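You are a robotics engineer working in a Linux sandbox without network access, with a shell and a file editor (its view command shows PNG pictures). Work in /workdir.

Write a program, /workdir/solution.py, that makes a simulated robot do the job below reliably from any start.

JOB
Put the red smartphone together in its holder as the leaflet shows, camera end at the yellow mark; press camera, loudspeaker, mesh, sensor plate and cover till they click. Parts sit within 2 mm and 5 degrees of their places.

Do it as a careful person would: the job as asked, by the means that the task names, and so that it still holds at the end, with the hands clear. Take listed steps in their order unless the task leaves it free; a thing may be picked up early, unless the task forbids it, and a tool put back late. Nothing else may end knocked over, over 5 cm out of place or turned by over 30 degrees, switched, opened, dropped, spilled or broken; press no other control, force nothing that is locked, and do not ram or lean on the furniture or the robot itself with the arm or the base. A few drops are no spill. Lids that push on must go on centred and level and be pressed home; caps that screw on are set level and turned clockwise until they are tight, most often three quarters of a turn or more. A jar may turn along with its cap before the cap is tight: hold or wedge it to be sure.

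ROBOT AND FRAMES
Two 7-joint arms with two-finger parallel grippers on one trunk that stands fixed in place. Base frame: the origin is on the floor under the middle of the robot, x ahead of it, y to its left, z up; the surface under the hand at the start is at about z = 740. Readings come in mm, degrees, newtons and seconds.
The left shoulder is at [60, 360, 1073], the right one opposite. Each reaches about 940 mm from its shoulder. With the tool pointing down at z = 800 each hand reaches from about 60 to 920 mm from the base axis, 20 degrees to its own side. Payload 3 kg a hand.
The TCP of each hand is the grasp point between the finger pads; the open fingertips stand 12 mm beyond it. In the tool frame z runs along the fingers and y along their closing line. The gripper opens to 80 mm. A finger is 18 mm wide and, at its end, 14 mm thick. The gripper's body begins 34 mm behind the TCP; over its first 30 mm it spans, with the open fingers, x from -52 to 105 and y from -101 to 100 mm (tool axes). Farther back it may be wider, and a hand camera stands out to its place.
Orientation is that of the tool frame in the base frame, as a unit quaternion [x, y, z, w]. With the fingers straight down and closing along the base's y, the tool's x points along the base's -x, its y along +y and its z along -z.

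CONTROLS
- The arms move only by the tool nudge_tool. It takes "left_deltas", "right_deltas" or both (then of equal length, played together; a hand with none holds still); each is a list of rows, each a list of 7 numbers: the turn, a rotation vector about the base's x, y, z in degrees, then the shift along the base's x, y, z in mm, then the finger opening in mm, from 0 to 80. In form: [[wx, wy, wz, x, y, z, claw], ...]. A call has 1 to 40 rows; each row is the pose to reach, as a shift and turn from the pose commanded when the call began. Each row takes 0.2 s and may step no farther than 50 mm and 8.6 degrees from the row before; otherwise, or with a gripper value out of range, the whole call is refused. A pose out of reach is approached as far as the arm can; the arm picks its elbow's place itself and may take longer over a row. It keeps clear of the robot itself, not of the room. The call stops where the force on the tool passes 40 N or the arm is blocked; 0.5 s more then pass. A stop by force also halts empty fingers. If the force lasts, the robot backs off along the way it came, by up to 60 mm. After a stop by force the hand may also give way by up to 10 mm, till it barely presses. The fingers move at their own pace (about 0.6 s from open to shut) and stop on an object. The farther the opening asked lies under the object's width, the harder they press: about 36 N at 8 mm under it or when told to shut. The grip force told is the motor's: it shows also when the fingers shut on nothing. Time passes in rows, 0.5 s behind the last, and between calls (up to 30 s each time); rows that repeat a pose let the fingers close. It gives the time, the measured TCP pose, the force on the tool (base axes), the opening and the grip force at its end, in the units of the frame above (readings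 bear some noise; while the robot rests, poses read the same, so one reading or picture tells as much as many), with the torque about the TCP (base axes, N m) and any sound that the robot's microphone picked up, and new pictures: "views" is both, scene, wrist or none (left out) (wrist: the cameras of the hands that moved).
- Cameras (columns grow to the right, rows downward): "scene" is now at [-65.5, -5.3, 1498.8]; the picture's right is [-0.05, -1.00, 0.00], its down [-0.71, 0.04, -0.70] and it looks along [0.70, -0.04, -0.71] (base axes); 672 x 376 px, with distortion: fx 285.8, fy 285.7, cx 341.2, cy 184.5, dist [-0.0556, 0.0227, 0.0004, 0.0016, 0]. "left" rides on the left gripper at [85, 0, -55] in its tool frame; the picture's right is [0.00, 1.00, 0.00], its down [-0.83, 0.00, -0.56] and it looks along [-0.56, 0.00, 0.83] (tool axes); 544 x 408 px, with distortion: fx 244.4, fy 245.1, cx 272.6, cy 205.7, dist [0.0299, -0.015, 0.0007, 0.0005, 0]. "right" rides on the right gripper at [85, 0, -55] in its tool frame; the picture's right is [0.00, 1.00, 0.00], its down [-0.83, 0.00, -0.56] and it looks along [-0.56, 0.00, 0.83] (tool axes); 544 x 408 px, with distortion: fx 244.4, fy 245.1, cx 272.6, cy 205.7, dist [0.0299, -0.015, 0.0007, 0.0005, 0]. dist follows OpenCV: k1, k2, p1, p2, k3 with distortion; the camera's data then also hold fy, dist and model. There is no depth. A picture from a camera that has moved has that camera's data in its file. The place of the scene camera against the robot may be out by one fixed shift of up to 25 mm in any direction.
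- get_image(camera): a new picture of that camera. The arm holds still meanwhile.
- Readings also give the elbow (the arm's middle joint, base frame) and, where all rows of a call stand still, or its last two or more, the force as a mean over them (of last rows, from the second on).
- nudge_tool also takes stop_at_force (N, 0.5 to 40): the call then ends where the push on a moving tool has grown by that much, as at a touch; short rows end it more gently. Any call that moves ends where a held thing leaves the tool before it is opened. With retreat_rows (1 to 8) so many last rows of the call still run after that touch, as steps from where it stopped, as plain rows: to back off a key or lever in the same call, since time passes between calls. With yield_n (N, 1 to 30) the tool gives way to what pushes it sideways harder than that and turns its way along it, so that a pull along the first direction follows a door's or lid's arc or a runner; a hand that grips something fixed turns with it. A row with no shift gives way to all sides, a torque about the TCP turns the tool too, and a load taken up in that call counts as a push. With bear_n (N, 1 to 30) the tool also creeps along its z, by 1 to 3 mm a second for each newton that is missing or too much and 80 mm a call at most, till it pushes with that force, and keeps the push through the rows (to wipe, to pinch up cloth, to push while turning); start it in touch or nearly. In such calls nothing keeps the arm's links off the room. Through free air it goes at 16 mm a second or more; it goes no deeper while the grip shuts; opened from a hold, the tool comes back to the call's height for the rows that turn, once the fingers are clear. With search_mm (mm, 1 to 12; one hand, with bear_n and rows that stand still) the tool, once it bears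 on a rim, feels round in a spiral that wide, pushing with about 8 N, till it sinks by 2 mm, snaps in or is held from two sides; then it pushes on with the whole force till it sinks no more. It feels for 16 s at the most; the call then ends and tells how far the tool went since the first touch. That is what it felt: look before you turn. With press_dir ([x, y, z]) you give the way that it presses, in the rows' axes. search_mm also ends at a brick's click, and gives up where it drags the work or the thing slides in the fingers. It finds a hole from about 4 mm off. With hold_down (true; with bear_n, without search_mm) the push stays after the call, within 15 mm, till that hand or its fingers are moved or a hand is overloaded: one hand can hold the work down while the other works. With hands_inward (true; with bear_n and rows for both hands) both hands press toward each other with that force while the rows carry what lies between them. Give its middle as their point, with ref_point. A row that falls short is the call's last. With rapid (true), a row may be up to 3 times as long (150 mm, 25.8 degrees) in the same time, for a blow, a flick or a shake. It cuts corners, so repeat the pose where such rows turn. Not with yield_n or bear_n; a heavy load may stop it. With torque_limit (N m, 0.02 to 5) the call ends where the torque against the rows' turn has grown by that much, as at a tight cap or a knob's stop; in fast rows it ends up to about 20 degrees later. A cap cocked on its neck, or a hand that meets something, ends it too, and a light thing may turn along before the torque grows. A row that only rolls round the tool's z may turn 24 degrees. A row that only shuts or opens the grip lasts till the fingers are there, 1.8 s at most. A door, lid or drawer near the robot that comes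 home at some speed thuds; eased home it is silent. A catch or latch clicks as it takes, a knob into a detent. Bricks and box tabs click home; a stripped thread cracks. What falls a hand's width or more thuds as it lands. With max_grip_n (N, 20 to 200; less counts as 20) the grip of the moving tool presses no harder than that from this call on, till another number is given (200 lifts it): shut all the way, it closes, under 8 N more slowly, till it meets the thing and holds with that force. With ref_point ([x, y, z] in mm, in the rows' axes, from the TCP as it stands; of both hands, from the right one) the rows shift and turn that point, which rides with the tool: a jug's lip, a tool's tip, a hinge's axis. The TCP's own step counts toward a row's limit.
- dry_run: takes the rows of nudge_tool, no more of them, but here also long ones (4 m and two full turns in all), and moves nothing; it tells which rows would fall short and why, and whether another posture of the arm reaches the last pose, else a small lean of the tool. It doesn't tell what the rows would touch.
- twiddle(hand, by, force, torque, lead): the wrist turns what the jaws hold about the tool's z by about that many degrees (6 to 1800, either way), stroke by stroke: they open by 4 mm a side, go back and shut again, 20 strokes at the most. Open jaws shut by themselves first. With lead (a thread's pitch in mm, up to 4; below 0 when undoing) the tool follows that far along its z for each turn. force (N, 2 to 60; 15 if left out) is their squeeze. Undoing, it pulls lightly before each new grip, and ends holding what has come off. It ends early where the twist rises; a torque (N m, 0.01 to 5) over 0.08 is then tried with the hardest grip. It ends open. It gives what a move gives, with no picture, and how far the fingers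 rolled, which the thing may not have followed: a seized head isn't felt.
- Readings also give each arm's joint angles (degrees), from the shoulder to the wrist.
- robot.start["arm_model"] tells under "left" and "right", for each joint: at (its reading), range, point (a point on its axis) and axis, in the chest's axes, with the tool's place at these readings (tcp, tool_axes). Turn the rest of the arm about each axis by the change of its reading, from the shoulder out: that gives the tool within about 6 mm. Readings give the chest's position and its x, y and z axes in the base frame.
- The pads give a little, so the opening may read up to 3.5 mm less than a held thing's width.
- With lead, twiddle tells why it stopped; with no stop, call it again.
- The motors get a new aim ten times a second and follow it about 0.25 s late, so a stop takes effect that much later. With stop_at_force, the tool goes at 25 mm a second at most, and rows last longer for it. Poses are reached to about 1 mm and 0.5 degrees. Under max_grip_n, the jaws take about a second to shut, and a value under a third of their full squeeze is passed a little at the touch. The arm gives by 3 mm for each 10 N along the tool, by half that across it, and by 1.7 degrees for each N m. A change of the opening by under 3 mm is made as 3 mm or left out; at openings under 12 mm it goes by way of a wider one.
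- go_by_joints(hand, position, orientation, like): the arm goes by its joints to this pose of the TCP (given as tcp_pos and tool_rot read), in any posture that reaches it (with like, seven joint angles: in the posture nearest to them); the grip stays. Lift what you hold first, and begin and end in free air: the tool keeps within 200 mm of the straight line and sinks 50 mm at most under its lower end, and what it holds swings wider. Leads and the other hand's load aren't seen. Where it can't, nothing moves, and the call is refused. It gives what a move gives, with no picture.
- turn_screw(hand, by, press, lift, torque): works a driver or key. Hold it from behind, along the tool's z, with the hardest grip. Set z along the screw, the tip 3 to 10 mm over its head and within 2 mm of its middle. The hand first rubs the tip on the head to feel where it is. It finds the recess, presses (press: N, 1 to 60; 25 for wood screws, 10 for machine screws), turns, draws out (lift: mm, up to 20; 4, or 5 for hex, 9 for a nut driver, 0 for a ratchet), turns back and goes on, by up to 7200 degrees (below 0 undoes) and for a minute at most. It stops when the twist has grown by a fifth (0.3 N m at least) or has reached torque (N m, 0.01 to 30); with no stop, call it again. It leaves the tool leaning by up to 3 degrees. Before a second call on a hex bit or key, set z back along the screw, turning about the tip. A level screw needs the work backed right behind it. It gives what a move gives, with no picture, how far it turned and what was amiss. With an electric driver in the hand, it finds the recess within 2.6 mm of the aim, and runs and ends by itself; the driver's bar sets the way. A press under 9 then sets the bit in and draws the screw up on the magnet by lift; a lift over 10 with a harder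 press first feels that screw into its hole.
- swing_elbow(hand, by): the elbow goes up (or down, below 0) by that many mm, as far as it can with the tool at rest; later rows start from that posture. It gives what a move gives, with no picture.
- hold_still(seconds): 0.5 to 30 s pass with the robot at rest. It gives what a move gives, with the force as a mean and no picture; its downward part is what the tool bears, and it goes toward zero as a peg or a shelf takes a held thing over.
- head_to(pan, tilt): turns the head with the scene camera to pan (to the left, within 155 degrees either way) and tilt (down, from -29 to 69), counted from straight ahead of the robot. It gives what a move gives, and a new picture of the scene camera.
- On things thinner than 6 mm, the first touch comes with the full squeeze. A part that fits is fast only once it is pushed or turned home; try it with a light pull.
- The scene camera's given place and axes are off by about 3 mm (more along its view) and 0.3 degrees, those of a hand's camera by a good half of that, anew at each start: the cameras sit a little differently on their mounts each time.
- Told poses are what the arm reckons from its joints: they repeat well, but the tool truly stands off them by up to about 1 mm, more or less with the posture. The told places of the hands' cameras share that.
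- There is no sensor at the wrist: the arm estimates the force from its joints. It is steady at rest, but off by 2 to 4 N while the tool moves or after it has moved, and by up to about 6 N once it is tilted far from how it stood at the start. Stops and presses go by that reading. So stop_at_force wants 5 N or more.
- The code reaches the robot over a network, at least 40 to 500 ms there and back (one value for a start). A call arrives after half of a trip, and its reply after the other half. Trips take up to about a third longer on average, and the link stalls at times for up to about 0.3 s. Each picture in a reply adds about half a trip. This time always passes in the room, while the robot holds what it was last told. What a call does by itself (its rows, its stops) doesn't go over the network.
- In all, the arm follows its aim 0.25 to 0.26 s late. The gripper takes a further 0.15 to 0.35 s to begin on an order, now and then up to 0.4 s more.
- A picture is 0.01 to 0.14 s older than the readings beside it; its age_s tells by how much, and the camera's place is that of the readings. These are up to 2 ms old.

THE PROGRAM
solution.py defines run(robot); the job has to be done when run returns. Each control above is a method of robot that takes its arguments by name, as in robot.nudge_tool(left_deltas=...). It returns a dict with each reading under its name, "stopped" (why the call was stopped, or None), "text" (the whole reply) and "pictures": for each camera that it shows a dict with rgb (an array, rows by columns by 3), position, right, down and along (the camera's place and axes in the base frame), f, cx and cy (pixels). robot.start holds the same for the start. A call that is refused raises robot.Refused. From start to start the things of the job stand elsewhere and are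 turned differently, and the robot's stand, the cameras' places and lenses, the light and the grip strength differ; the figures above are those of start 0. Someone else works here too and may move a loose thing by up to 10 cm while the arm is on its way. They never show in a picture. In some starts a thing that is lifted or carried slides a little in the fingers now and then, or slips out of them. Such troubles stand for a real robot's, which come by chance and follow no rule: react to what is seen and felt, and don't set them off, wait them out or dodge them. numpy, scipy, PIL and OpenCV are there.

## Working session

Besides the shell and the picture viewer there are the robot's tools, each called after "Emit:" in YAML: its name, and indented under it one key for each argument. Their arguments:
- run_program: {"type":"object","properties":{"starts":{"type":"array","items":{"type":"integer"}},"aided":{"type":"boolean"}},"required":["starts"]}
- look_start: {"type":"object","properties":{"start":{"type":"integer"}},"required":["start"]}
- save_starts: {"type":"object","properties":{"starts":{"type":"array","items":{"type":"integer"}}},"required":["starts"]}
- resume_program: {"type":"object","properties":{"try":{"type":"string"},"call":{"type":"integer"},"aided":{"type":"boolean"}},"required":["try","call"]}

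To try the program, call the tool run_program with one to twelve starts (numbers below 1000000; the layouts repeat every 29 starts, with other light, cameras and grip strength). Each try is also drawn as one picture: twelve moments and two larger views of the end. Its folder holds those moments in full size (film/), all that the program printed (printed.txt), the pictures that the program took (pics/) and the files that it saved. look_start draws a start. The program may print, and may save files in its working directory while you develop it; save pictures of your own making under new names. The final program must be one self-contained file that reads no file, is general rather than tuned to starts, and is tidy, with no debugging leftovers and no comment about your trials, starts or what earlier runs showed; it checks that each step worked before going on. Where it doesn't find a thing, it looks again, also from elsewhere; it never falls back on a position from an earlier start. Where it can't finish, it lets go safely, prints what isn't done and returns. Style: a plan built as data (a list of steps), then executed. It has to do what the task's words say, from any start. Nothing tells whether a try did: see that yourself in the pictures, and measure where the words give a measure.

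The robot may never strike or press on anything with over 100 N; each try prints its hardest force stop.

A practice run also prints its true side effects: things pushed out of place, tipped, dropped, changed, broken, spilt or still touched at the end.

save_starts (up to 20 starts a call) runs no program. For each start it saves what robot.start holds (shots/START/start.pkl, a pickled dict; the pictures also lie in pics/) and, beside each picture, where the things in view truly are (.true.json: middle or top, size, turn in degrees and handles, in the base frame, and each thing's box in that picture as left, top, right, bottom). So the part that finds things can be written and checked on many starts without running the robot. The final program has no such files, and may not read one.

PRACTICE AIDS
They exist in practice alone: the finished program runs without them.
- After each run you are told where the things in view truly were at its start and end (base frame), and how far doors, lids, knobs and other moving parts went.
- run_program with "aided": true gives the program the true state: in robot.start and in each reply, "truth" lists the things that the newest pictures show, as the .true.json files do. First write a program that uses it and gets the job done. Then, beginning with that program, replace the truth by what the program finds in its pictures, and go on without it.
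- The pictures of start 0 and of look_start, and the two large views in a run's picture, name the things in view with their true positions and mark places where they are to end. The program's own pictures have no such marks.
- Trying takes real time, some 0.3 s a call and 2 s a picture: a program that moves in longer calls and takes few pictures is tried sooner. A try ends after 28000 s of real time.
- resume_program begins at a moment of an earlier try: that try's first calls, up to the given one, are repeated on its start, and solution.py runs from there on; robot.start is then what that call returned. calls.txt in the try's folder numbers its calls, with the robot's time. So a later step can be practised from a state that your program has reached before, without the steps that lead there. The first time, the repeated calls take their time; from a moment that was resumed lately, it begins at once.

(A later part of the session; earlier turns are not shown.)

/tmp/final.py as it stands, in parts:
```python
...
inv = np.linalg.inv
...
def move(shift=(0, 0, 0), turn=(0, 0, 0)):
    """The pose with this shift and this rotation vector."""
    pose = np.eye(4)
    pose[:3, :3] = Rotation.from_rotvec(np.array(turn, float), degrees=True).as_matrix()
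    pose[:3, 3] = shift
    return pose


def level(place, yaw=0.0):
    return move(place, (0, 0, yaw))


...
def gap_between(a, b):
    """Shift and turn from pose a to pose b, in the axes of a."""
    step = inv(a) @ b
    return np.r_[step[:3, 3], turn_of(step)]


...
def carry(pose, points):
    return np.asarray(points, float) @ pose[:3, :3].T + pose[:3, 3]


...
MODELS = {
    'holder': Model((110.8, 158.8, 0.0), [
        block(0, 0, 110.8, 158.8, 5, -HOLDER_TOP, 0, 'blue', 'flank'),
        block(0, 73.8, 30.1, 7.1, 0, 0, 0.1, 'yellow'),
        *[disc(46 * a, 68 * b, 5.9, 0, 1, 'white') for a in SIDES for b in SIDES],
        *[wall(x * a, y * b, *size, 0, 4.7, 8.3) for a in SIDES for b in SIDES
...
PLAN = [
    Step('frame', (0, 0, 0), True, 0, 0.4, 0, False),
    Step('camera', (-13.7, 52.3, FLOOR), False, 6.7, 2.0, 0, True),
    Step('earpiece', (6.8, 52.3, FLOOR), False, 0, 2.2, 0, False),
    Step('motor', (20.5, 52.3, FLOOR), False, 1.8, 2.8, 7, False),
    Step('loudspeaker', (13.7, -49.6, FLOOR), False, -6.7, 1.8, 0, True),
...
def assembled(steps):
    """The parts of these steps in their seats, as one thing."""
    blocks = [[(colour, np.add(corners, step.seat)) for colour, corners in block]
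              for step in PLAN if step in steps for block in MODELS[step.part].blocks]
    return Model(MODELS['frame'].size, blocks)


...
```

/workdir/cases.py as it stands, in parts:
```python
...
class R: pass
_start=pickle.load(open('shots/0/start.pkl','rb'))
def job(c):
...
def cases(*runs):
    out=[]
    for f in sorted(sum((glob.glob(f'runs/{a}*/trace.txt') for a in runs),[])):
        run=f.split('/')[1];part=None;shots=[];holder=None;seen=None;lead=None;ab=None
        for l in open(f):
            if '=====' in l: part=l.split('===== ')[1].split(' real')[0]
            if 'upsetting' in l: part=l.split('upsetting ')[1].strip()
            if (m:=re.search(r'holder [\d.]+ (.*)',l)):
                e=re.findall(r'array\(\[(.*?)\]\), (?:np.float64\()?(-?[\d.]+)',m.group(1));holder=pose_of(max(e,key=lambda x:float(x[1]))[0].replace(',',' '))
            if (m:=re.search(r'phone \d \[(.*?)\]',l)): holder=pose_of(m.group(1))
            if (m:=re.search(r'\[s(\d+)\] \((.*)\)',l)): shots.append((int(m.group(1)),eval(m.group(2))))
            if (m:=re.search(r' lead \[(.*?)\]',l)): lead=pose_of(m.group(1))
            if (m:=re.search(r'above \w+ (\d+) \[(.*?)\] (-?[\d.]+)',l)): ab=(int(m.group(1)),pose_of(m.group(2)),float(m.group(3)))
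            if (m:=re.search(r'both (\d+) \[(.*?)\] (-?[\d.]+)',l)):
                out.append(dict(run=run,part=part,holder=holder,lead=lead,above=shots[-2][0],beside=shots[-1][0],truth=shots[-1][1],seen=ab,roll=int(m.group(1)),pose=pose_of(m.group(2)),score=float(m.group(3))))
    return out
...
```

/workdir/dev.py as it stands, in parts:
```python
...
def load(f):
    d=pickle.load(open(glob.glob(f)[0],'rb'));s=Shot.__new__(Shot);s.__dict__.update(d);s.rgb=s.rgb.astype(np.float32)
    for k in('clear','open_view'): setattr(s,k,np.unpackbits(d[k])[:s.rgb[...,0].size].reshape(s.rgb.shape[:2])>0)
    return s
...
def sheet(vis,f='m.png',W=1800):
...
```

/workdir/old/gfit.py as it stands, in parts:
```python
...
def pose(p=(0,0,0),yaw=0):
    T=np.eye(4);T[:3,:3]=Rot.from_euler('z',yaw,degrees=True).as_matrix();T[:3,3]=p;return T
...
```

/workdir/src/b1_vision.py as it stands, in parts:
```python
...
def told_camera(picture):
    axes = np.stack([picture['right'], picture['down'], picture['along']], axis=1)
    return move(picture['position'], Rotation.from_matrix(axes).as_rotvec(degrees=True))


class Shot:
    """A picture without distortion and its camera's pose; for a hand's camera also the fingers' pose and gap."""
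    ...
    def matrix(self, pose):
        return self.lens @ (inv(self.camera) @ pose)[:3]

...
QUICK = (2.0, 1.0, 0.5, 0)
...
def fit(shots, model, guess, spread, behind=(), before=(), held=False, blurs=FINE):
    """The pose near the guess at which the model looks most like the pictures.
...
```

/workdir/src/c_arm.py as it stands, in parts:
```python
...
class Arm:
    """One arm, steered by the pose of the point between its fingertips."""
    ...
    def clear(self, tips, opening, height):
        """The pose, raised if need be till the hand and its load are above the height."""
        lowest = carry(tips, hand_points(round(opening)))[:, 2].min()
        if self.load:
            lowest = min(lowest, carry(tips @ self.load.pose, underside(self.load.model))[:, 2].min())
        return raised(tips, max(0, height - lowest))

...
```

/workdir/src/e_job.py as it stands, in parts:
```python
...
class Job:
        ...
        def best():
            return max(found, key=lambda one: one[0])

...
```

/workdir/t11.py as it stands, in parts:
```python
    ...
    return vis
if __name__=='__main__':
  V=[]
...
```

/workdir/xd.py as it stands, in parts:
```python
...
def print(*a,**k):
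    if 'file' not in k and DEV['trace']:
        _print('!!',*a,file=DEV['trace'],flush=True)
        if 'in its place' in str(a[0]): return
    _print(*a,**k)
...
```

Emit:
run_program:
  starts: [100,101,102,103,104,105,106,107,108,109,110,111]

```text
start 100: the program ran to its end; ended at 538 s after 244 calls; force stops 0; side effects: none; picture: runs/031_start100/film.png
truly, at the start (base frame, mm): compact phone frame middle [716.0, 292.0, 752.0], turned -89.0 degrees; earpiece middle [651.0, -158.0, 752.0], turned -85.0 degrees; vibration motor middle [601.0, -160.0, 752.0], turned -91.0 degrees; charging port board middle [703.0, -157.0, 752.0], turned -91.0 degrees; small main board middle [809.0, -154.0, 752.0], turned -86.0 degrees; compact battery middle [790.0, -72.0, 753.0], turned -90.0 degrees; twin camera middle [716.0, -75.0, 753.0], turned -92.0 degrees; loudspeaker middle [660.0, -76.0, 752.0], turned -85.0 degrees; slotted speaker mesh middle [604.0, -78.0, 751.0], turned -88.0 degrees; fingerprint sensor plate middle [755.0, -155.0, 750.0], turned -90.0 degrees; compact back cover middle [783.0, 171.0, 747.0], turned -80.0 degrees; new small screen middle [640.0, -270.0, 752.0], turned -90.0 degrees; parts mat middle [715.0, 248.0, 745.0], turned -91.0 degrees; parts mat middle [728.0, -270.0, 745.0], turned -90.0 degrees; parts mat middle [702.0, -117.0, 745.0], turned -88.0 degrees; keypad middle [712.0, -405.0, 762.0], turned -90.0 degrees
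truly, at the end (base frame, mm): compact phone frame middle [748.0, 70.0, 754.0], turned -90.0 degrees; compact back cover middle [748.0, 70.0, 759.0], turned -90.0 degrees; keypad middle [712.0, -405.0, 762.0], turned -90.0 degrees; new small screen middle [640.0, -270.0, 752.0], turned -90.0 degrees; front cover middle [738.0, -405.0, 760.0], turned -90.0 degrees; cracked small screen middle [764.0, -405.0, 760.0], turned -90.0 degrees; red scrap tray middle [738.0, -535.0, 751.0], turned -90.0 degrees; parts mat middle [728.0, -270.0, 745.0], turned -90.0 degrees; parts mat middle [715.0, 248.0, 745.0], turned -91.0 degrees
frame: in its place
camera: in its place
earpiece: in its place
motor: in its place
loudspeaker: in its place
mesh: in its place
port board: in its place
main board: in its place
sensor plate: in its place
battery: in its place
cover: in its place

start 101: the program ran to its end; ended at 549 s after 228 calls; force stops 0; side effects: none; picture: runs/031_start101/film.png
truly, at the start (base frame, mm): compact phone frame middle [704.0, 170.0, 752.0], turned -75.0 degrees; earpiece middle [694.0, -233.0, 752.0], turned -83.0 degrees; vibration motor middle [644.0, -237.0, 752.0], turned -89.0 degrees; charging port board middle [745.0, -230.0, 752.0], turned -89.0 degrees; small main board middle [851.0, -222.0, 752.0], turned -84.0 degrees; compact battery middle [829.0, -142.0, 753.0], turned -88.0 degrees; twin camera middle [756.0, -147.0, 753.0], turned -90.0 degrees; loudspeaker middle [700.0, -151.0, 752.0], turned -83.0 degrees; slotted speaker mesh middle [644.0, -154.0, 751.0], turned -86.0 degrees; fingerprint sensor plate middle [797.0, -226.0, 750.0], turned -88.0 degrees; compact back cover middle [781.0, 89.0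, 748.0], turned -66.0 degrees; parts mat middle [714.0, 127.0, 745.0], turned -77.0 degrees; new small screen middle [640.0, -370.0, 752.0], turned -90.0 degrees; parts mat middle [728.0, -370.0, 745.0], turned -90.0 degrees; parts mat middle [743.0, -190.0, 745.0], turned -86.0 degrees; keypad middle [712.0, -505.0, 762.0], turned -90.0 degrees
truly, at the end (base frame, mm): compact phone frame middle [748.0, -30.0, 754.0], turned -90.0 degrees; compact back cover middle [748.0, -30.0, 759.0], turned -90.0 degrees; new small screen middle [640.0, -370.0, 752.0], turned -90.0 degrees; keypad middle [712.0, -505.0, 762.0], turned -90.0 degrees; front cover middle [738.0, -505.0, 760.0], turned -90.0 degrees; parts mat middle [728.0, -370.0, 745.0], turned -90.0 degrees; cracked small screen middle [764.0, -505.0, 760.0], turned -90.0 degrees; red scrap tray middle [738.0, -635.0, 751.0], turned -90.0 degrees; parts mat middle [743.0, -190.0, 745.0], turned -86.0 degrees; parts mat middle [714.0, 127.0, 745.0], turned -77.0 degrees
frame: in its place
camera: in its place
earpiece: in its place
motor: in its place
loudspeaker: in its place
mesh: in its place
port board: in its place
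main board: in its place
sensor plate: in its place
battery: in its place
cover: in its place

start 102: the program ran to its end; ended at 577 s after 257 calls; force stops 0; side effects: none; picture: runs/031_start102/film.png
truly, at the start (base frame, mm): compact phone frame middle [728.0, 289.0, 752.0], turned -88.0 degrees; earpiece middle [686.0, -123.0, 752.0], turned -90.0 degrees; vibration motor middle [636.0, -120.0, 752.0], turned -96.0 degrees; charging port board middle [738.0, -126.0, 752.0], turned -96.0 degrees; small main board middle [844.0, -131.0, 752.0], turned -91.0 degrees; compact battery middle [833.0, -49.0, 753.0], turned -95.0 degrees; twin camera middle [759.0, -45.0, 753.0], turned -97.0 degrees; loudspeaker middle [703.0, -41.0, 752.0], turned -90.0 degrees; slotted speaker mesh middle [647.0, -38.0, 751.0], turned -93.0 degrees; fingerprint sensor plate middle [790.0, -128.0, 750.0], turned -95.0 degrees; compact back cover middle [602.0, 128.0, 745.0], turned -13.0 degrees; new small screen middle [640.0, -270.0, 752.0], turned -90.0 degrees; parts mat middle [728.0, -270.0, 745.0], turned -90.0 degrees; parts mat middle [740.0, -86.0, 745.0], turned -93.0 degrees; parts mat middle [728.0, 245.0, 745.0], turned -90.0 degrees; keypad middle [712.0, -405.0, 762.0], turned -90.0 degrees
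truly, at the end (base frame, mm): compact phone frame middle [748.0, 70.0, 754.0], turned -90.0 degrees; compact back cover middle [748.0, 70.0, 759.0], turned -90.0 degrees; keypad middle [712.0, -405.0, 762.0], turned -90.0 degrees; new small screen middle [640.0, -270.0, 752.0], turned -90.0 degrees; front cover middle [738.0, -405.0, 760.0], turned -90.0 degrees; cracked small screen middle [764.0, -405.0, 760.0], turned -90.0 degrees; red scrap tray middle [738.0, -535.0, 751.0], turned -90.0 degrees; parts mat middle [728.0, -270.0, 745.0], turned -90.0 degrees; parts mat middle [728.0, 245.0, 745.0], turned -90.0 degrees
frame: in its place
camera: in its place
earpiece: in its place
motor: in its place
loudspeaker: in its place
mesh: in its place
port board: in its place
main board: in its place
sensor plate: in its place
battery: in its place
cover: in its place

start 103: the program ran to its end; ended at 669 s after 297 calls; force stops 0; side effects: none; picture: runs/031_start103/film.png
truly, at the start (base frame, mm): compact phone frame middle [777.0, 164.0, 752.0], turned -88.0 degrees; earpiece middle [655.0, -248.0, 752.0], turned -82.0 degrees; vibration motor middle [605.0, -253.0, 752.0], turned -88.0 degrees; charging port board middle [707.0, -243.0, 752.0], turned -88.0 degrees; small main board middle [812.0, -233.0, 752.0], turned -83.0 degrees; compact battery middle [789.0, -153.0, 753.0], turned -87.0 degrees; twin camera middle [715.0, -160.0, 753.0], turned -89.0 degrees; loudspeaker middle [659.0, -165.0, 752.0], turned -82.0 degrees; slotted speaker mesh middle [604.0, -170.0, 751.0], turned -85.0 degrees; fingerprint sensor plate middle [759.0, -238.0, 750.0], turned -87.0 degrees; compact back cover middle [595.0, 62.0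, 745.0], turned 157.0 degrees; new small screen middle [640.0, -370.0, 752.0], turned -90.0 degrees; parts mat middle [728.0, -370.0, 745.0], turned -90.0 degrees; parts mat middle [703.0, -203.0, 745.0], turned -85.0 degrees; keypad middle [712.0, -505.0, 762.0], turned -90.0 degrees; front cover middle [738.0, -505.0, 760.0], turned -90.0 degrees
truly, at the end (base frame, mm): compact phone frame middle [748.0, -30.0, 754.0], turned -90.0 degrees; earpiece middle [800.0, -38.0, 758.0], turned -90.0 degrees; vibration motor middle [800.0, -51.0, 758.0], turned -90.0 degrees; charging port board middle [698.0, -17.0, 757.0], turned -91.0 degrees; compact battery middle [738.0, -30.0, 758.0], turned -90.0 degrees; loudspeaker middle [698.0, -44.0, 758.0], turned -90.0 degrees; slotted speaker mesh middle [694.0, -44.0, 761.0], turned -90.0 degrees; fingerprint sensor plate middle [779.0, -31.0, 760.0], turned -90.0 degrees; compact back cover middle [748.0, -30.0, 759.0], turned -90.0 degrees; new small screen middle [640.0, -370.0, 752.0], turned -90.0 degrees; keypad middle [712.0, -505.0, 762.0], turned -90.0 degrees; parts mat middle [728.0, -370.0, 745.0], turned -90.0 degrees; front cover middle [738.0, -505.0, 760.0], turned -90.0 degrees; cracked small screen middle [764.0, -505.0, 760.0], turned -90.0 degrees; red scrap tray middle [738.0, -635.0, 751.0], turned -90.0 degrees; parts mat middle [703.0, -203.0, 745.0], turned -85.0 degrees
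frame: in its place
camera: in its place
earpiece: in its place
motor: the right arm stopped in row 15 (right hand): the held thing left the tool; trying again
motor: in its place
loudspeaker: in its place
mesh: in its place
port board: in its place
main board: in its place
sensor plate: in its place
battery: in its place
cover: in its place

start 104: the program ran to its end; ended at 557 s after 232 calls; force stops 0; side effects: none; picture: runs/031_start104/film.png
truly, at the start (base frame, mm): compact phone frame middle [750.0, 188.0, 752.0], turned -91.0 degrees; earpiece middle [642.0, -252.0, 752.0], turned -88.0 degrees; vibration motor middle [592.0, -251.0, 752.0], turned -94.0 degrees; charging port board middle [694.0, -254.0, 752.0], turned -94.0 degrees; small main board middle [800.0, -256.0, 752.0], turned -89.0 degrees; compact battery middle [786.0, -174.0, 753.0], turned -93.0 degrees; twin camera middle [712.0, -172.0, 753.0], turned -95.0 degrees; loudspeaker middle [656.0, -171.0, 752.0], turned -88.0 degrees; slotted speaker mesh middle [600.0, -169.0, 751.0], turned -91.0 degrees; fingerprint sensor plate middle [746.0, -255.0, 750.0], turned -93.0 degrees; compact back cover middle [670.0, 80.0, 747.0], turned -114.0 degrees; new small screen middle [640.0, -370.0, 752.0], turned -90.0 degrees; parts mat middle [695.0, -214.0, 745.0], turned -91.0 degrees; parts mat middle [728.0, -370.0, 745.0], turned -90.0 degrees; parts mat middle [748.0, 144.0, 745.0], turned -93.0 degrees; keypad middle [712.0, -505.0, 762.0], turned -90.0 degrees
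truly, at the end (base frame, mm): compact phone frame middle [748.0, -30.0, 754.0], turned -90.0 degrees; compact battery middle [738.0, -30.0, 758.0], turned -90.0 degrees; compact back cover middle [748.0, -30.0, 759.0], turned -90.0 degrees; new small screen middle [640.0, -370.0, 752.0], turned -90.0 degrees; keypad middle [712.0, -505.0, 762.0], turned -90.0 degrees; front cover middle [738.0, -505.0, 760.0], turned -90.0 degrees; parts mat middle [728.0, -370.0, 745.0], turned -90.0 degrees; cracked small screen middle [764.0, -505.0, 760.0], turned -90.0 degrees; parts mat middle [695.0, -214.0, 745.0], turned -91.0 degrees; red scrap tray middle [738.0, -635.0, 751.0], turned -90.0 degrees
frame: in its place
camera: in its place
earpiece: in its place
motor: in its place
loudspeaker: in its place
mesh: in its place
port board: in its place
main board: in its place
sensor plate: in its place
battery: in its place
cover: in its place

start 105: the program ran to its end; ended at 533 s after 223 calls; force stops 0; side effects: none; picture: runs/031_start105/film.png
truly, at the start (base frame, mm): compact phone frame middle [736.0, 266.0, 752.0], turned -91.0 degrees; earpiece middle [639.0, -134.0, 752.0], turned -83.0 degrees; vibration motor middle [589.0, -138.0, 752.0], turned -89.0 degrees; charging port board middle [691.0, -130.0, 752.0], turned -89.0 degrees; small main board middle [796.0, -122.0, 752.0], turned -84.0 degrees; compact battery middle [774.0, -42.0, 753.0], turned -88.0 degrees; twin camera middle [700.0, -47.0, 753.0], turned -90.0 degrees; loudspeaker middle [644.0, -51.0, 752.0], turned -83.0 degrees; slotted speaker mesh middle [589.0, -56.0, 751.0], turned -86.0 degrees; fingerprint sensor plate middle [742.0, -126.0,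 750.0], turned -88.0 degrees; compact back cover middle [582.0, 108.0, 745.0], turned 33.0 degrees; parts mat middle [733.0, 222.0, 745.0], turned -93.0 degrees; new small screen middle [640.0, -270.0, 752.0], turned -90.0 degrees; parts mat middle [728.0, -270.0, 745.0], turned -90.0 degrees; parts mat middle [688.0, -90.0, 745.0], turned -86.0 degrees; keypad middle [712.0, -405.0, 762.0], turned -90.0 degrees
truly, at the end (base frame, mm): compact phone frame middle [748.0, 70.0, 754.0], turned -90.0 degrees; compact back cover middle [748.0, 70.0, 759.0], turned -90.0 degrees; keypad middle [712.0, -405.0, 762.0], turned -90.0 degrees; new small screen middle [640.0, -270.0, 752.0], turned -90.0 degrees; front cover middle [738.0, -405.0, 760.0], turned -90.0 degrees; cracked small screen middle [764.0, -405.0, 760.0], turned -90.0 degrees; red scrap tray middle [738.0, -535.0, 751.0], turned -90.0 degrees; parts mat middle [728.0, -270.0, 745.0], turned -90.0 degrees; parts mat middle [733.0, 222.0, 745.0], turned -93.0 degrees
frame: in its place
camera: in its place
earpiece: in its place
motor: in its place
loudspeaker: in its place
mesh: in its place
port board: in its place
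main board: in its place
sensor plate: in its place
battery: in its place
cover: in its place

start 106: the program ran to its end; ended at 508 s after 227 calls; force stops 0; side effects: none; picture: runs/031_start106/film.png
truly, at the start (base frame, mm): compact phone frame middle [719.0, 191.0, 752.0], turned -89.0 degrees; earpiece middle [687.0, -248.0, 752.0], turned -78.0 degrees; vibration motor middle [638.0, -256.0, 752.0], turned -84.0 degrees; charging port board middle [739.0, -240.0, 752.0], turned -84.0 degrees; small main board middle [844.0, -224.0, 752.0], turned -79.0 degrees; compact battery middle [815.0, -146.0, 753.0], turned -83.0 degrees; twin camera middle [742.0, -157.0, 753.0], turned -85.0 degrees; loudspeaker middle [687.0, -165.0, 752.0], turned -78.0 degrees; slotted speaker mesh middle [632.0, -174.0, 751.0], turned -81.0 degrees; fingerprint sensor plate middle [790.0, -232.0, 750.0], turned -83.0 degrees; compact back cover middle [614.0, -13.0, 745.0], turned 17.0 degrees; new small screen middle [640.0, -370.0, 752.0], turned -90.0 degrees; parts mat middle [728.0, -370.0, 745.0], turned -90.0 degrees; keypad middle [712.0, -505.0, 762.0], turned -90.0 degrees; parts mat middle [718.0, 147.0, 745.0], turned -91.0 degrees; parts mat middle [733.0, -201.0, 745.0], turned -81.0 degrees
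truly, at the end (base frame, mm): compact phone frame middle [748.0, -30.0, 754.0], turned -90.0 degrees; small main board middle [779.0, -30.0, 757.0], turned -90.0 degrees; compact battery middle [738.0, -30.0, 758.0], turned -90.0 degrees; twin camera middle [800.0, -16.0, 759.0], turned -89.0 degrees; compact back cover middle [748.0, -30.0, 759.0], turned -90.0 degrees; new small screen middle [640.0, -370.0, 752.0], turned -90.0 degrees; keypad middle [712.0, -505.0, 762.0], turned -90.0 degrees; parts mat middle [728.0, -370.0, 745.0], turned -90.0 degrees; front cover middle [738.0, -505.0, 760.0], turned -90.0 degrees; cracked small screen middle [764.0, -505.0, 760.0], turned -90.0 degrees; red scrap tray middle [738.0, -635.0, 751.0], turned -90.0 degrees; parts mat middle [733.0, -201.0, 745.0], turned -81.0 degrees; parts mat middle [718.0, 147.0, 745.0], turned -91.0 degrees
frame: in its place
camera: in its place
earpiece: in its place
motor: in its place
loudspeaker: in its place
mesh: in its place
port board: in its place
main board: in its place
sensor plate: in its place
battery: in its place
cover: in its place

start 107: the program ran to its end; ended at 683 s after 252 calls; force stops 0; side effects: none; picture: runs/031_start107/film.png
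truly, at the start (base frame, mm): compact phone frame middle [794.0, 274.0, 752.0], turned -104.0 degrees; earpiece middle [703.0, -141.0, 752.0], turned -85.0 degrees; vibration motor middle [653.0, -143.0, 752.0], turned -91.0 degrees; charging port board middle [755.0, -140.0, 752.0], turned -91.0 degrees; small main board middle [860.0, -136.0, 752.0], turned -86.0 degrees; compact battery middle [842.0, -55.0, 753.0], turned -90.0 degrees; twin camera middle [768.0, -57.0, 753.0], turned -92.0 degrees; loudspeaker middle [712.0, -59.0, 752.0], turned -85.0 degrees; slotted speaker mesh middle [656.0, -61.0, 751.0], turned -88.0 degrees; fingerprint sensor plate middle [807.0, -138.0, 750.0], turned -90.0 degrees; compact back cover middle [830.0, 161.0, 748.0], turned 92.0 degrees; new small screen middle [640.0, -270.0, 752.0], turned -90.0 degrees; parts mat middle [728.0, -270.0, 745.0], turned -90.0 degrees; parts mat middle [753.0, -100.0, 745.0], turned -88.0 degrees; keypad middle [712.0, -405.0, 762.0], turned -90.0 degrees; front cover middle [738.0, -405.0, 760.0], turned -90.0 degrees
truly, at the end (base frame, mm): compact phone frame middle [748.0, 70.0, 754.0], turned -90.0 degrees; compact back cover middle [748.0, 70.0, 759.0], turned -90.0 degrees; keypad middle [712.0, -405.0, 762.0], turned -90.0 degrees; new small screen middle [640.0, -270.0, 752.0], turned -90.0 degrees; front cover middle [738.0, -405.0, 760.0], turned -90.0 degrees; cracked small screen middle [764.0, -405.0, 760.0], turned -90.0 degrees; red scrap tray middle [738.0, -535.0, 751.0], turned -90.0 degrees; parts mat middle [728.0, -270.0, 745.0], turned -90.0 degrees; parts mat middle [781.0, 231.0, 745.0], turned -106.0 degrees
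frame: in its place
camera: in its place
earpiece: in its place
motor: the fingers did not get down beside it; trying again
motor: the fingers closed to 0.0 mm on it; trying again
motor: the fingers closed to 0.0 mm on it; trying again
motor: in its place
loudspeaker: in its place
mesh: in its place
port board: in its place
main board: in its place
sensor plate: in its place
battery: in its place
cover: in its place

start 108: the program ran to its end; ended at 574 s after 241 calls; force stops 0; side effects: none; picture: runs/031_start108/film.png
truly, at the start (base frame, mm): compact phone frame middle [723.0, 234.0, 752.0], turned -87.0 degrees; earpiece middle [644.0, -190.0, 752.0], turned -87.0 degrees; vibration motor middle [594.0, -190.0, 752.0], turned -93.0 degrees; charging port board middle [696.0, -190.0, 752.0], turned -93.0 degrees; small main board middle [802.0, -189.0, 752.0], turned -88.0 degrees; compact battery middle [786.0, -107.0, 753.0], turned -92.0 degrees; twin camera middle [712.0, -108.0, 753.0], turned -94.0 degrees; loudspeaker middle [656.0, -108.0, 752.0], turned -87.0 degrees; slotted speaker mesh middle [600.0, -108.0, 751.0], turned -90.0 degrees; fingerprint sensor plate middle [748.0, -190.0, 750.0], turned -92.0 degrees; compact back cover middle [604.0, 109.0, 747.0], turned -85.0 degrees; new small screen middle [640.0, -320.0, 752.0], turned -90.0 degrees; parts mat middle [696.0, -150.0, 745.0], turned -90.0 degrees; parts mat middle [728.0, -320.0, 745.0], turned -90.0 degrees; parts mat middle [723.0, 190.0, 745.0], turned -89.0 degrees; keypad middle [712.0, -455.0, 762.0], turned -90.0 degrees
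truly, at the end (base frame, mm): compact phone frame middle [748.0, 20.0, 754.0], turned -90.0 degrees; compact back cover middle [748.0, 20.0, 759.0], turned -90.0 degrees; new small screen middle [640.0, -320.0, 752.0], turned -90.0 degrees; keypad middle [712.0, -455.0, 762.0], turned -90.0 degrees; front cover middle [738.0, -455.0, 760.0], turned -90.0 degrees; cracked small screen middle [764.0, -455.0, 760.0], turned -90.0 degrees; parts mat middle [728.0, -320.0, 745.0], turned -90.0 degrees; red scrap tray middle [738.0, -585.0, 751.0], turned -90.0 degrees; parts mat middle [723.0, 190.0, 745.0], turned -89.0 degrees; parts mat middle [696.0, -150.0, 745.0], turned -90.0 degrees
frame: in its place
camera: in its place
earpiece: in its place
motor: in its place
loudspeaker: in its place
mesh: in its place
port board: in its place
main board: in its place
sensor plate: in its place
battery: in its place
cover: in its place

start 109: the program ran to its end; ended at 555 s after 252 calls; force stops 0; side effects: none; picture: runs/031_start109/film.png
truly, at the start (base frame, mm): compact phone frame middle [710.0, 184.0, 752.0], turned -81.0 degrees; earpiece middle [694.0, -239.0, 752.0], turned -89.0 degrees; vibration motor middle [644.0, -237.0, 752.0], turned -95.0 degrees; charging port board middle [746.0, -241.0, 752.0], turned -95.0 degrees; small main board middle [852.0, -244.0, 752.0], turned -90.0 degrees; compact battery middle [839.0, -162.0, 753.0], turned -94.0 degrees; twin camera middle [765.0, -159.0, 753.0], turned -96.0 degrees; loudspeaker middle [709.0, -157.0, 752.0], turned -89.0 degrees; slotted speaker mesh middle [653.0, -155.0, 751.0], turned -92.0 degrees; fingerprint sensor plate middle [798.0, -242.0, 750.0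], turned -94.0 degrees; compact back cover middle [793.0, 62.0, 747.0], turned -84.0 degrees; parts mat middle [715.0, 140.0, 745.0], turned -83.0 degrees; new small screen middle [640.0, -370.0, 752.0], turned -90.0 degrees; parts mat middle [728.0, -370.0, 745.0], turned -90.0 degrees; keypad middle [712.0, -505.0, 762.0], turned -90.0 degrees; parts mat middle [747.0, -201.0, 745.0], turned -92.0 degrees
truly, at the end (base frame, mm): compact phone frame middle [748.0, -30.0, 754.0], turned -90.0 degrees; compact back cover middle [748.0, -30.0, 759.0], turned -90.0 degrees; new small screen middle [640.0, -370.0, 752.0], turned -90.0 degrees; keypad middle [712.0, -505.0, 762.0], turned -90.0 degrees; front cover middle [738.0, -505.0, 760.0], turned -90.0 degrees; parts mat middle [728.0, -370.0, 745.0], turned -90.0 degrees; cracked small screen middle [764.0, -505.0, 760.0], turned -90.0 degrees; red scrap tray middle [738.0, -635.0, 751.0], turned -90.0 degrees; parts mat middle [747.0, -201.0, 745.0], turned -92.0 degrees; parts mat middle [715.0, 140.0, 745.0], turned -83.0 degrees
frame: in its place
camera: in its place
earpiece: in its place
motor: in its place
loudspeaker: in its place
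mesh: in its place
port board: the right arm stopped in row 10 (right hand): the held thing left the tool; trying again
port board: in its place
main board: in its place
sensor plate: in its place
battery: in its place
cover: in its place

start 110: the program ran to its end; ended at 569 s after 237 calls; force stops 0; side effects: none; picture: runs/031_start110/film.png
truly, at the start (base frame, mm): compact phone frame middle [787.0, 164.0, 752.0], turned -87.0 degrees; earpiece middle [700.0, -241.0, 752.0], turned -89.0 degrees; vibration motor middle [650.0, -240.0, 752.0], turned -95.0 degrees; charging port board middle [752.0, -242.0, 752.0], turned -95.0 degrees; small main board middle [858.0, -245.0, 752.0], turned -90.0 degrees; compact battery middle [844.0, -163.0, 753.0], turned -94.0 degrees; twin camera middle [770.0, -161.0, 753.0], turned -96.0 degrees; loudspeaker middle [714.0, -159.0, 752.0], turned -89.0 degrees; slotted speaker mesh middle [658.0, -158.0, 751.0], turned -92.0 degrees; fingerprint sensor plate middle [804.0, -244.0, 750.0], turned -94.0 degrees; compact back cover middle [675.0, 106.0, 746.0], turned -172.0 degrees; new small screen middle [640.0, -370.0, 752.0], turned -90.0 degrees; parts mat middle [788.0, 120.0, 745.0], turned -89.0 degrees; parts mat middle [728.0, -370.0, 745.0], turned -90.0 degrees; parts mat middle [753.0, -202.0, 745.0], turned -92.0 degrees
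truly, at the end (base frame, mm): compact phone frame middle [748.0, -30.0, 754.0], turned -90.0 degrees; small main board middle [780.0, -31.0, 757.0], turned -90.0 degrees; compact battery middle [738.0, -30.0, 758.0], turned -90.0 degrees; twin camera middle [800.0, -17.0, 759.0], turned -90.0 degrees; compact back cover middle [748.0, -30.0, 759.0], turned -90.0 degrees; new small screen middle [640.0, -370.0, 752.0], turned -90.0 degrees; keypad middle [712.0, -505.0, 762.0], turned -90.0 degrees; front cover middle [738.0, -505.0, 760.0], turned -90.0 degrees; parts mat middle [728.0, -370.0, 745.0], turned -90.0 degrees; cracked small screen middle [764.0, -505.0, 760.0], turned -90.0 degrees; red scrap tray middle [738.0, -635.0, 751.0], turned -90.0 degrees; parts mat middle [753.0, -202.0, 745.0], turned -92.0 degrees
frame: in its place
camera: in its place
earpiece: in its place
motor: in its place
loudspeaker: in its place
mesh: in its place
port board: in its place
main board: in its place
sensor plate: in its place
battery: in its place
cover: in its place

start 111: the program ran to its end; ended at 585 s after 226 calls; force stops 0; side effects: none; picture: runs/031_start111/film.png
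truly, at the start (base frame, mm): compact phone frame middle [690.0, 176.0, 752.0], turned -91.0 degrees; earpiece middle [690.0, -224.0, 752.0], turned -87.0 degrees; vibration motor middle [640.0, -224.0, 752.0], turned -93.0 degrees; charging port board middle [742.0, -223.0, 752.0], turned -93.0 degrees; small main board middle [848.0, -223.0, 752.0], turned -88.0 degrees; compact battery middle [831.0, -141.0, 753.0], turned -92.0 degrees; twin camera middle [757.0, -141.0, 753.0], turned -94.0 degrees; loudspeaker middle [701.0, -142.0, 752.0], turned -87.0 degrees; slotted speaker mesh middle [645.0, -142.0, 751.0], turned -90.0 degrees; fingerprint sensor plate middle [794.0, -223.0, 750.0], turned -92.0 degrees; compact back cover middle [581.0, 14.0, 746.0], turned -177.0 degrees; parts mat middle [687.0, 132.0, 745.0], turned -93.0 degrees; new small screen middle [640.0, -370.0, 752.0], turned -90.0 degrees; parts mat middle [728.0, -370.0, 745.0], turned -90.0 degrees; keypad middle [712.0, -505.0, 762.0], turned -90.0 degrees; front cover middle [738.0, -505.0, 760.0], turned -90.0 degrees
truly, at the end (base frame, mm): compact phone frame middle [748.0, -30.0, 754.0], turned -90.0 degrees; small main board middle [780.0, -30.0, 757.0], turned -90.0 degrees; compact battery middle [738.0, -30.0, 758.0], turned -90.0 degrees; twin camera middle [800.0, -16.0, 759.0], turned -90.0 degrees; loudspeaker middle [698.0, -43.0, 758.0], turned -90.0 degrees; compact back cover middle [748.0, -30.0, 759.0], turned -90.0 degrees; new small screen middle [640.0, -370.0, 752.0], turned -90.0 degrees; keypad middle [712.0, -505.0, 762.0], turned -90.0 degrees; parts mat middle [728.0, -370.0, 745.0], turned -90.0 degrees; front cover middle [738.0, -505.0, 760.0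], turned -90.0 degrees; cracked small screen middle [764.0, -505.0, 760.0], turned -90.0 degrees; red scrap tray middle [738.0, -635.0, 751.0], turned -90.0 degrees; parts mat middle [687.0, 132.0, 745.0], turned -93.0 degrees; parts mat middle [742.0, -183.0, 745.0], turned -90.0 degrees
frame: in its place
camera: in its place
earpiece: in its place
motor: in its place
loudspeaker: in its place
mesh: in its place
port board: in its place
main board: in its place
sensor plate: in its place
battery: in its place
cover: in its place
```

```bash
cd /workdir && cp solution.py old/final_v1.py; ls runs/031_start107 runs/031_start107/film; ls runs/031_start107/pics | head -5; ls runs/031_start107/pics | wc -l; sed -n '55,110p' runs/031_start107/calls.txt | cut -c1-150
```

```text
runs/031_start107:
calls.txt
film
film.png
pics
printed.txt
solution.py

runs/031_start107/film:
00_0s.png
01_30s.png
02_67s.png
03_104s.png
04_132s.png
05_171s.png
06_216s.png
07_272s.png
08_337s.png
09_469s.png
10_583s.png
11_683s.png
000_left.json
000_left.png
000_right.json
000_right.png
000_scene.json
196
55 147.9 s nudge_tool
56 152.0 s nudge_tool
57 153.9 s nudge_tool
58 156.2 s nudge_tool
59 158.5 s nudge_tool
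60 161.4 s nudge_tool
61 163.1 s nudge_tool
62 167.0 s nudge_tool
63 169.2 s nudge_tool
64 170.7 s nudge_tool
65 172.1 s nudge_tool
66 173.6 s nudge_tool
67 175.9 s nudge_tool
68 177.2 s nudge_tool
69 178.8 s nudge_tool
70 181.0 s nudge_tool
71 185.4 s nudge_tool
72 187.3 s nudge_tool
73 189.4 s nudge_tool
74 191.6 s nudge_tool
75 193.1 s nudge_tool
76 195.8 s nudge_tool
77 197.5 s nudge_tool
78 201.6 s nudge_tool
79 204.0 s nudge_tool
80 205.3 s nudge_tool
81 207.5 s nudge_tool
82 208.8 s nudge_tool
83 210.7 s nudge_tool
84 213.0 s nudge_tool
85 216.3 s nudge_tool
86 218.2 s nudge_tool
87 219.7 s nudge_tool
88 222.0 s nudge_tool
89 223.5 s nudge_tool
90 225.3 s nudge_tool
91 227.7 s nudge_tool
92 230.8 s nudge_tool
93 232.7 s nudge_tool
94 234.2 s nudge_tool
95 236.9 s nudge_tool
96 240.2 s nudge_tool
97 241.5 s nudge_tool
98 243.4 s nudge_tool
99 245.8 s nudge_tool
100 249.0 s nudge_tool
101 250.9 s nudge_tool
102 254.0 s nudge_tool
103 256.9 s nudge_tool
104 258.2 s nudge_tool
105 260.1 s nudge_tool
106 262.2 s nudge_tool
107 265.8 s nudge_tool
108 268.1 s nudge_tool
109 269.9 s nudge_tool
110 272.2 s nudge_tool
```

View /workdir/runs/031_start107/film.png

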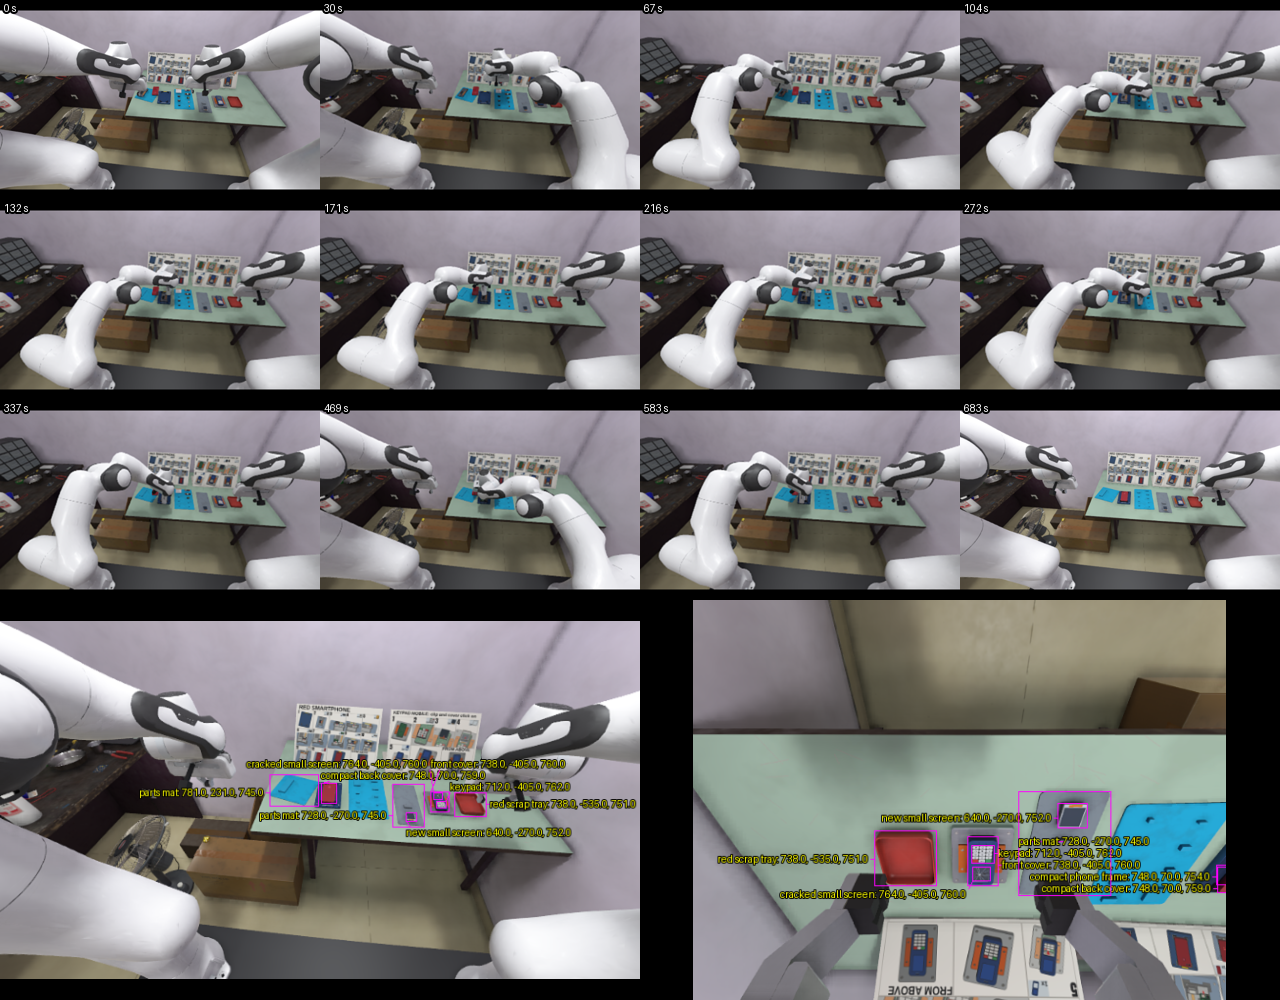

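```bash
cd /workdir && cat runs/031_start107/pics/050_left.json | head -c 600; echo; cat > chk.py <<'EOF'
"""contact sheet: the open phone just before the cover, seen from above, with the nominal seats drawn in"""
from dev import *
import json
from PIL import Image
def pic(f):
    d=json.load(open(f));d['rgb']=np.array(Image.open(f[:-4]+'png').convert('RGB'));return d
def shots(run):
    out=[];last=None
    for f in sorted(glob.glob(run+'/pics/*.json')):
        if 'true' in f or 'scene' in f: continue
        d=pic(f);out.append((f,Shot(d,told_camera(d))))
    return out
if __name__=='__main__':
    vis=[]
    for run in sorted(sum((glob.glob(f'runs/{a}*') for a in sys.argv[1:]),[])):
        S=shots(run);n=int(run.split('start')[1])%29
        H=level((692,13,752),-45) if n==28 else level((748,70 if n in(3,13,15,18,20,26) else 20 if n in(5,8,21) else -30,752),-90)
        full=assembled(frozenset(PLAN[:-1]));best=None
        for f,s in S[-45:]:
            c=carry(inv(H),s.camera[:3,3])
            if abs(c[0])<60 and -90<c[1]<20 and 85<c[2]<140:
                r=fit([s],full,H,[4,4,2,0,0,2],[(MODELS['holder'],H)],blurs=(3,2,1,0.5))
                if r.score>0.3 and (best is None or c[1]>best[3]-8): best=(f,s,r,c[1])
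        f,s,r,_=best;sc=3.2
        A=np.array([[1/sc,0,-36],[0,-1/sc,68],[0,0,1]]);M=s.matrix(r.pose@move((0,0,7.5)))[:,[0,1,3]]@A
        im=cv2.warpPerspective(s.rgb,M,(int(72*sc),int(136*sc)),flags=cv2.INTER_CUBIC|cv2.WARP_INVERSE_MAP)
        im=(255*np.clip(im/np.percentile(im,99),0,1)**.65).astype(np.uint8);worst=[]
        for step in PLAN[1:-1]:
            if step.part=='main board': continue
            m=MODELS[step.part];others=[(MODELS['holder'],r.pose)]+[(MODELS[o.part],r.pose@move(o.seat)) for o in PLAN[:-1] if o is not step and not(o.part=='mesh' and step.part=='loudspeaker')]
            q=fit([s],m,r.pose@move(step.seat),[3,3,0,0,0,6],others,[(MODELS['mesh'],r.pose@move(PLAN[5].seat))]*(step.part=='loudspeaker'))
            g=gap_between(r.pose@move(step.seat),q.pose);worst.append(f'{np.hypot(*g[:2]):.1f}/{abs(g[5]):.0f}' if q.score else '-')
        cv2.putText(im,run.split('start')[1],(2,12),0,.45,(255,255,0),1,cv2.LINE_AA);vis.append(im);print(run[5:],f[-14:],*worst)
    sheet(vis,W=1400)
EOF
python chk.py 031
```

```text
{"position": [762.1, 27.0, 830.7], "right": [0.9896, -0.0317, 0.1398], "down": [-0.1131, -0.7716, 0.626], "along": [0.088, -0.6353, -0.7672], "f": 244.4, "cx": 272.6, "cy": 205.7, "fy": 245.1, "dist": [0.0299, -0.015, 0.0007, 0.0005, 0], "model": "radial", "age_s": 0.127}
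031_start100 /255_left.json 0.8/0 0.4/0 0.4/1 0.2/1 0.1/0 0.3/0 0.3/0 0.1/0
031_start101 240_right.json 0.6/1 0.4/1 0.5/0 0.1/0 0.1/1 0.7/1 0.2/0 0.2/0
031_start102 /230_left.json 0.5/0 0.3/1 0.3/1 - - - 0.4/0 1.5/0
031_start103 290_right.json 0.1/1 0.3/1 0.3/0 - - - 0.7/0 2.0/1
031_start104 247_right.json 0.5/1 0.5/0 0.2/1 0.2/0 0.3/1 0.2/1 0.3/0 0.1/0
031_start105 /208_left.json 0.4/0 0.4/0 0.2/2 - - - 0.2/0 1.8/0
031_start106 242_right.json 0.8/1 - - 0.1/0 0.1/0 0.0/0 0.1/0 0.1/0
031_start107 /269_left.json 3.6/0 0.2/0 0.1/1 0.3/0 0.5/1 0.3/0 0.1/0 0.2/0
031_start108 /256_left.json 0.9/1 0.3/0 0.1/0 0.3/1 0.2/1 0.1/0 0.1/1 0.2/0
031_start109 250_right.json 0.4/0 0.3/1 0.5/1 0.1/0 0.2/0 0.4/0 0.2/0 0.0/0
031_start110 255_right.json 0.3/0 0.7/0 0.6/0 0.1/0 0.2/0 0.2/1 0.6/0 0.1/0Traceback (most recent call last):
  File "/workdir/chk.py", line 24, in <module>
    f,s,r,_=best;sc=3.2
    ^^^^^^^
TypeError: cannot unpack non-iterable NoneType object
```

View /workdir/m.png

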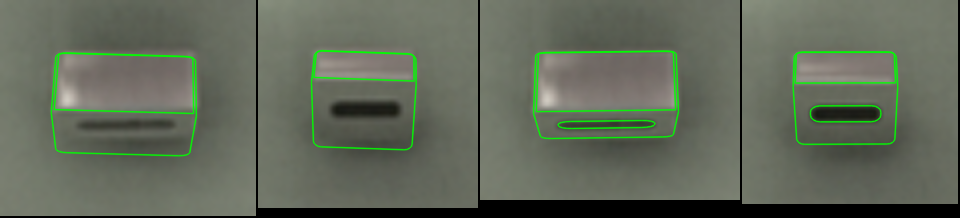

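```bash
cd /workdir && cat > chk.py <<'EOF'
"""contact sheet: the open phone just before the cover, seen from above; offsets of the parts from their seats"""
from dev import *
import json
from PIL import Image
_s=pickle.load(open('shots/0/start.pkl','rb'))
class R: start=_s
MOUNT=Arm(R,'left').mount
def pic(f):
    d=json.load(open(f));d['rgb']=np.array(Image.open(f[:-4]+'png').convert('RGB'));return d
def shots(run,last=None):
    out=[]
    for f in [f for f in sorted(glob.glob(run+'/pics/*.json')) if 'true' not in f and 'scene' not in f][-(last or 999):]:
        d=pic(f);cam=told_camera(d)
        if out and np.abs(out[-1][1].camera-cam).max()<0.2: continue
        s=Shot(d,cam,cam@inv(MOUNT),60)
        for g in(42,80): s.clear=s.clear&Shot(d,cam,cam@inv(MOUNT),g).clear
        out.append((f,s))
    return out
def nominal(run):
    n=int(run.split('start')[1])%29
    return level((692,13,752),-45) if n==28 else level((748,70 if n in(3,13,15,18,20,26) else 20 if n in(5,8,21) else -30,752),-90)
if __name__=='__main__':
    vis=[];full=assembled(frozenset(PLAN[:-1]));sc=3.2
    print('offsets mm/deg:',[s.part for s in PLAN[1:-1] if s.part!='main board'])
    for run in sorted(sum((glob.glob(f'runs/{a}*') for a in sys.argv[1:]),[])):
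        H=nominal(run);good=[]
        for f,s in shots(run,70):
            c=carry(inv(H),s.camera[:3,3])
            if abs(c[0])<100 and -140<c[1]<60 and 70<c[2]<170:
                r=fit([s],full,H,[4,4,2,0,0,2],[(MODELS['holder'],H)],blurs=(3,2,1,0.5))
                b=fit([s],MODELS['battery'],r.pose@move(PLAN[-2].seat),[1,1,0,0,0,1],[(MODELS['holder'],r.pose),(MODELS['frame'],r.pose)],blurs=(1,)).score
                if r.score>0.2 and b>0.1 and np.abs(gap_between(H,r.pose)).max()<3: good.append((s,r.pose))
        good=good[-6:];A=np.array([[1/sc,0,-36],[0,-1/sc,68],[0,0,1]]);size=(int(72*sc),int(136*sc));num=0;den=1e-9;worst=[]
        for s,p in good:
            M=s.matrix(p@move((0,0,7.5)))[:,[0,1,3]]@A;fl=cv2.INTER_LINEAR|cv2.WARP_INVERSE_MAP
            X,Y=np.meshgrid(np.arange(size[0]),np.arange(size[1]));c=carry(inv(p),s.camera[:3,3])
            w=cv2.warpPerspective(s.clear.astype(np.float32),M,size,flags=fl)*(1e4/((X/sc-36-c[0])**2+(68-Y/sc-c[1])**2+c[2]**2))**12
            num=num+cv2.warpPerspective(s.rgb,M,size,flags=fl)*w[...,None];den=den+w[...,None]
        im=num/den;im=(255*np.clip(im/np.percentile(im,99),0,1)**.65).astype(np.uint8)
        for step in PLAN[1:-1]:
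            if step.part=='main board': continue
            m=MODELS[step.part];G=[]
            for s,p in good:
                others=[(MODELS['holder'],p)]+[(MODELS[o.part],p@move(o.seat)) for o in PLAN[:-1] if o is not step and not(o.part=='mesh' and step.part=='loudspeaker')]
                q=fit([s],m,p@move(step.seat),[3,3,0,0,0,6],others,[(MODELS['mesh'],p@move(PLAN[5].seat))]*(step.part=='loudspeaker'),blurs=QUICK)
                G.append((q.score,gap_between(p@move(step.seat),q.pose)))
            sco,g=max(G,key=lambda x:x[0]);worst.append(f'{np.hypot(*g[:2]):.1f}/{abs(g[5]):.0f}'+'?'*int(sco<0.3))
        cv2.putText(im,run.split('start')[1],(2,12),0,.45,(255,255,0),1,cv2.LINE_AA);vis.append(im);print(run[5:],len(good),*worst,flush=True)
    sheet(vis,W=1400)
EOF
python chk.py 031
```

```text
offsets mm/deg: ['camera', 'earpiece', 'motor', 'loudspeaker', 'mesh', 'port board', 'sensor plate', 'battery']
031_start100 6 0.5/4 0.2/0 0.4/0 0.1/1 0.1/0 0.3/0 0.2/1 0.2/0
031_start101 6 0.8/0 0.2/2 0.2/1 0.1/0 0.1/1 1.1/0 0.2/1 0.0/0
031_start102 6 0.2/0 0.6/0 0.8/0 0.1/1 0.3/1 0.4/1 0.2/0 0.1/0
031_start103 6 0.3/1 0.4/0 0.4/2 0.5/0 0.2/0 0.2/0 0.1/0 0.3/0
031_start104 6 0.2/1 0.1/1 0.1/1 0.6/1 0.3/1 0.3/1 0.2/0 0.2/0
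031_start105 6 0.3/0 0.1/0 0.1/1 0.6/1 0.1/1 0.3/1 0.3/1 0.2/0
031_start106 6 0.6/1 0.2/0 0.1/2 0.5/0 0.0/0 0.3/1 0.1/0 0.1/0
031_start107 6 0.5/0 0.5/1 0.7/0 0.2/0 0.2/0 0.2/1 0.2/0 0.3/0
031_start108 6 0.3/1 0.3/1 0.2/2 0.3/1 0.2/0 0.1/0 0.4/1 0.2/0/workdir/chk.py:39: RuntimeWarning: invalid value encountered in scalar divide
  im=num/den;im=(255*np.clip(im/np.percentile(im,99),0,1)**.65).astype(np.uint8)
/workdir/chk.py:39: RuntimeWarning: invalid value encountered in cast
  im=num/den;im=(255*np.clip(im/np.percentile(im,99),0,1)**.65).astype(np.uint8)
Traceback (most recent call last):
  File "/workdir/chk.py", line 47, in <module>
    sco,g=max(G,key=lambda x:x[0]);worst.append(f'{np.hypot(*g[:2]):.1f}/{abs(g[5]):.0f}'+'?'*int(sco<0.3))
          ~~~^^^^^^^^^^^^^^^^^^^^^
ValueError: max() iterable argument is empty
```

View /workdir/m.png

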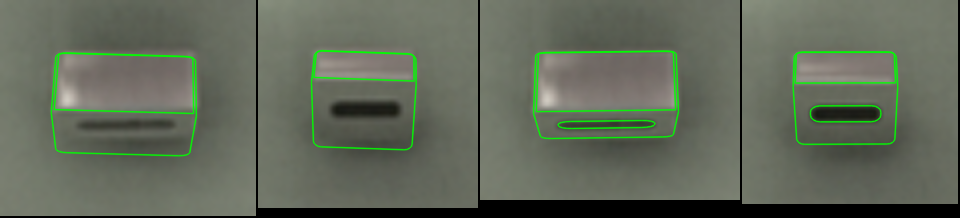

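```bash
cd /workdir && sed -i 's/np.abs(gap_between(H,r.pose)).max()<3/np.abs(gap_between(H,r.pose)).max()<7/; s/blurs=(3,2,1,0.5))/blurs=(4,3,2,1.4,1,0.5))/' chk.py && rm m.png && python chk.py 031 | tail -4
```

```text
031_start108 6 0.4/1 0.3/1 0.2/2 0.3/1 0.2/0 0.0/0 0.4/1 0.2/0
031_start109 6 0.5/0 0.3/1 0.4/1 0.4/1 0.2/0 0.3/0 0.1/1 0.0/0
031_start110 6 0.3/0 0.1/1 0.9/0 0.4/0 0.2/0 0.3/1 0.4/0 0.1/0
031_start111 5 0.7/0 0.1/1 0.2/1 0.3/0 0.8/0 0.2/0 0.3/0 0.0/1
```

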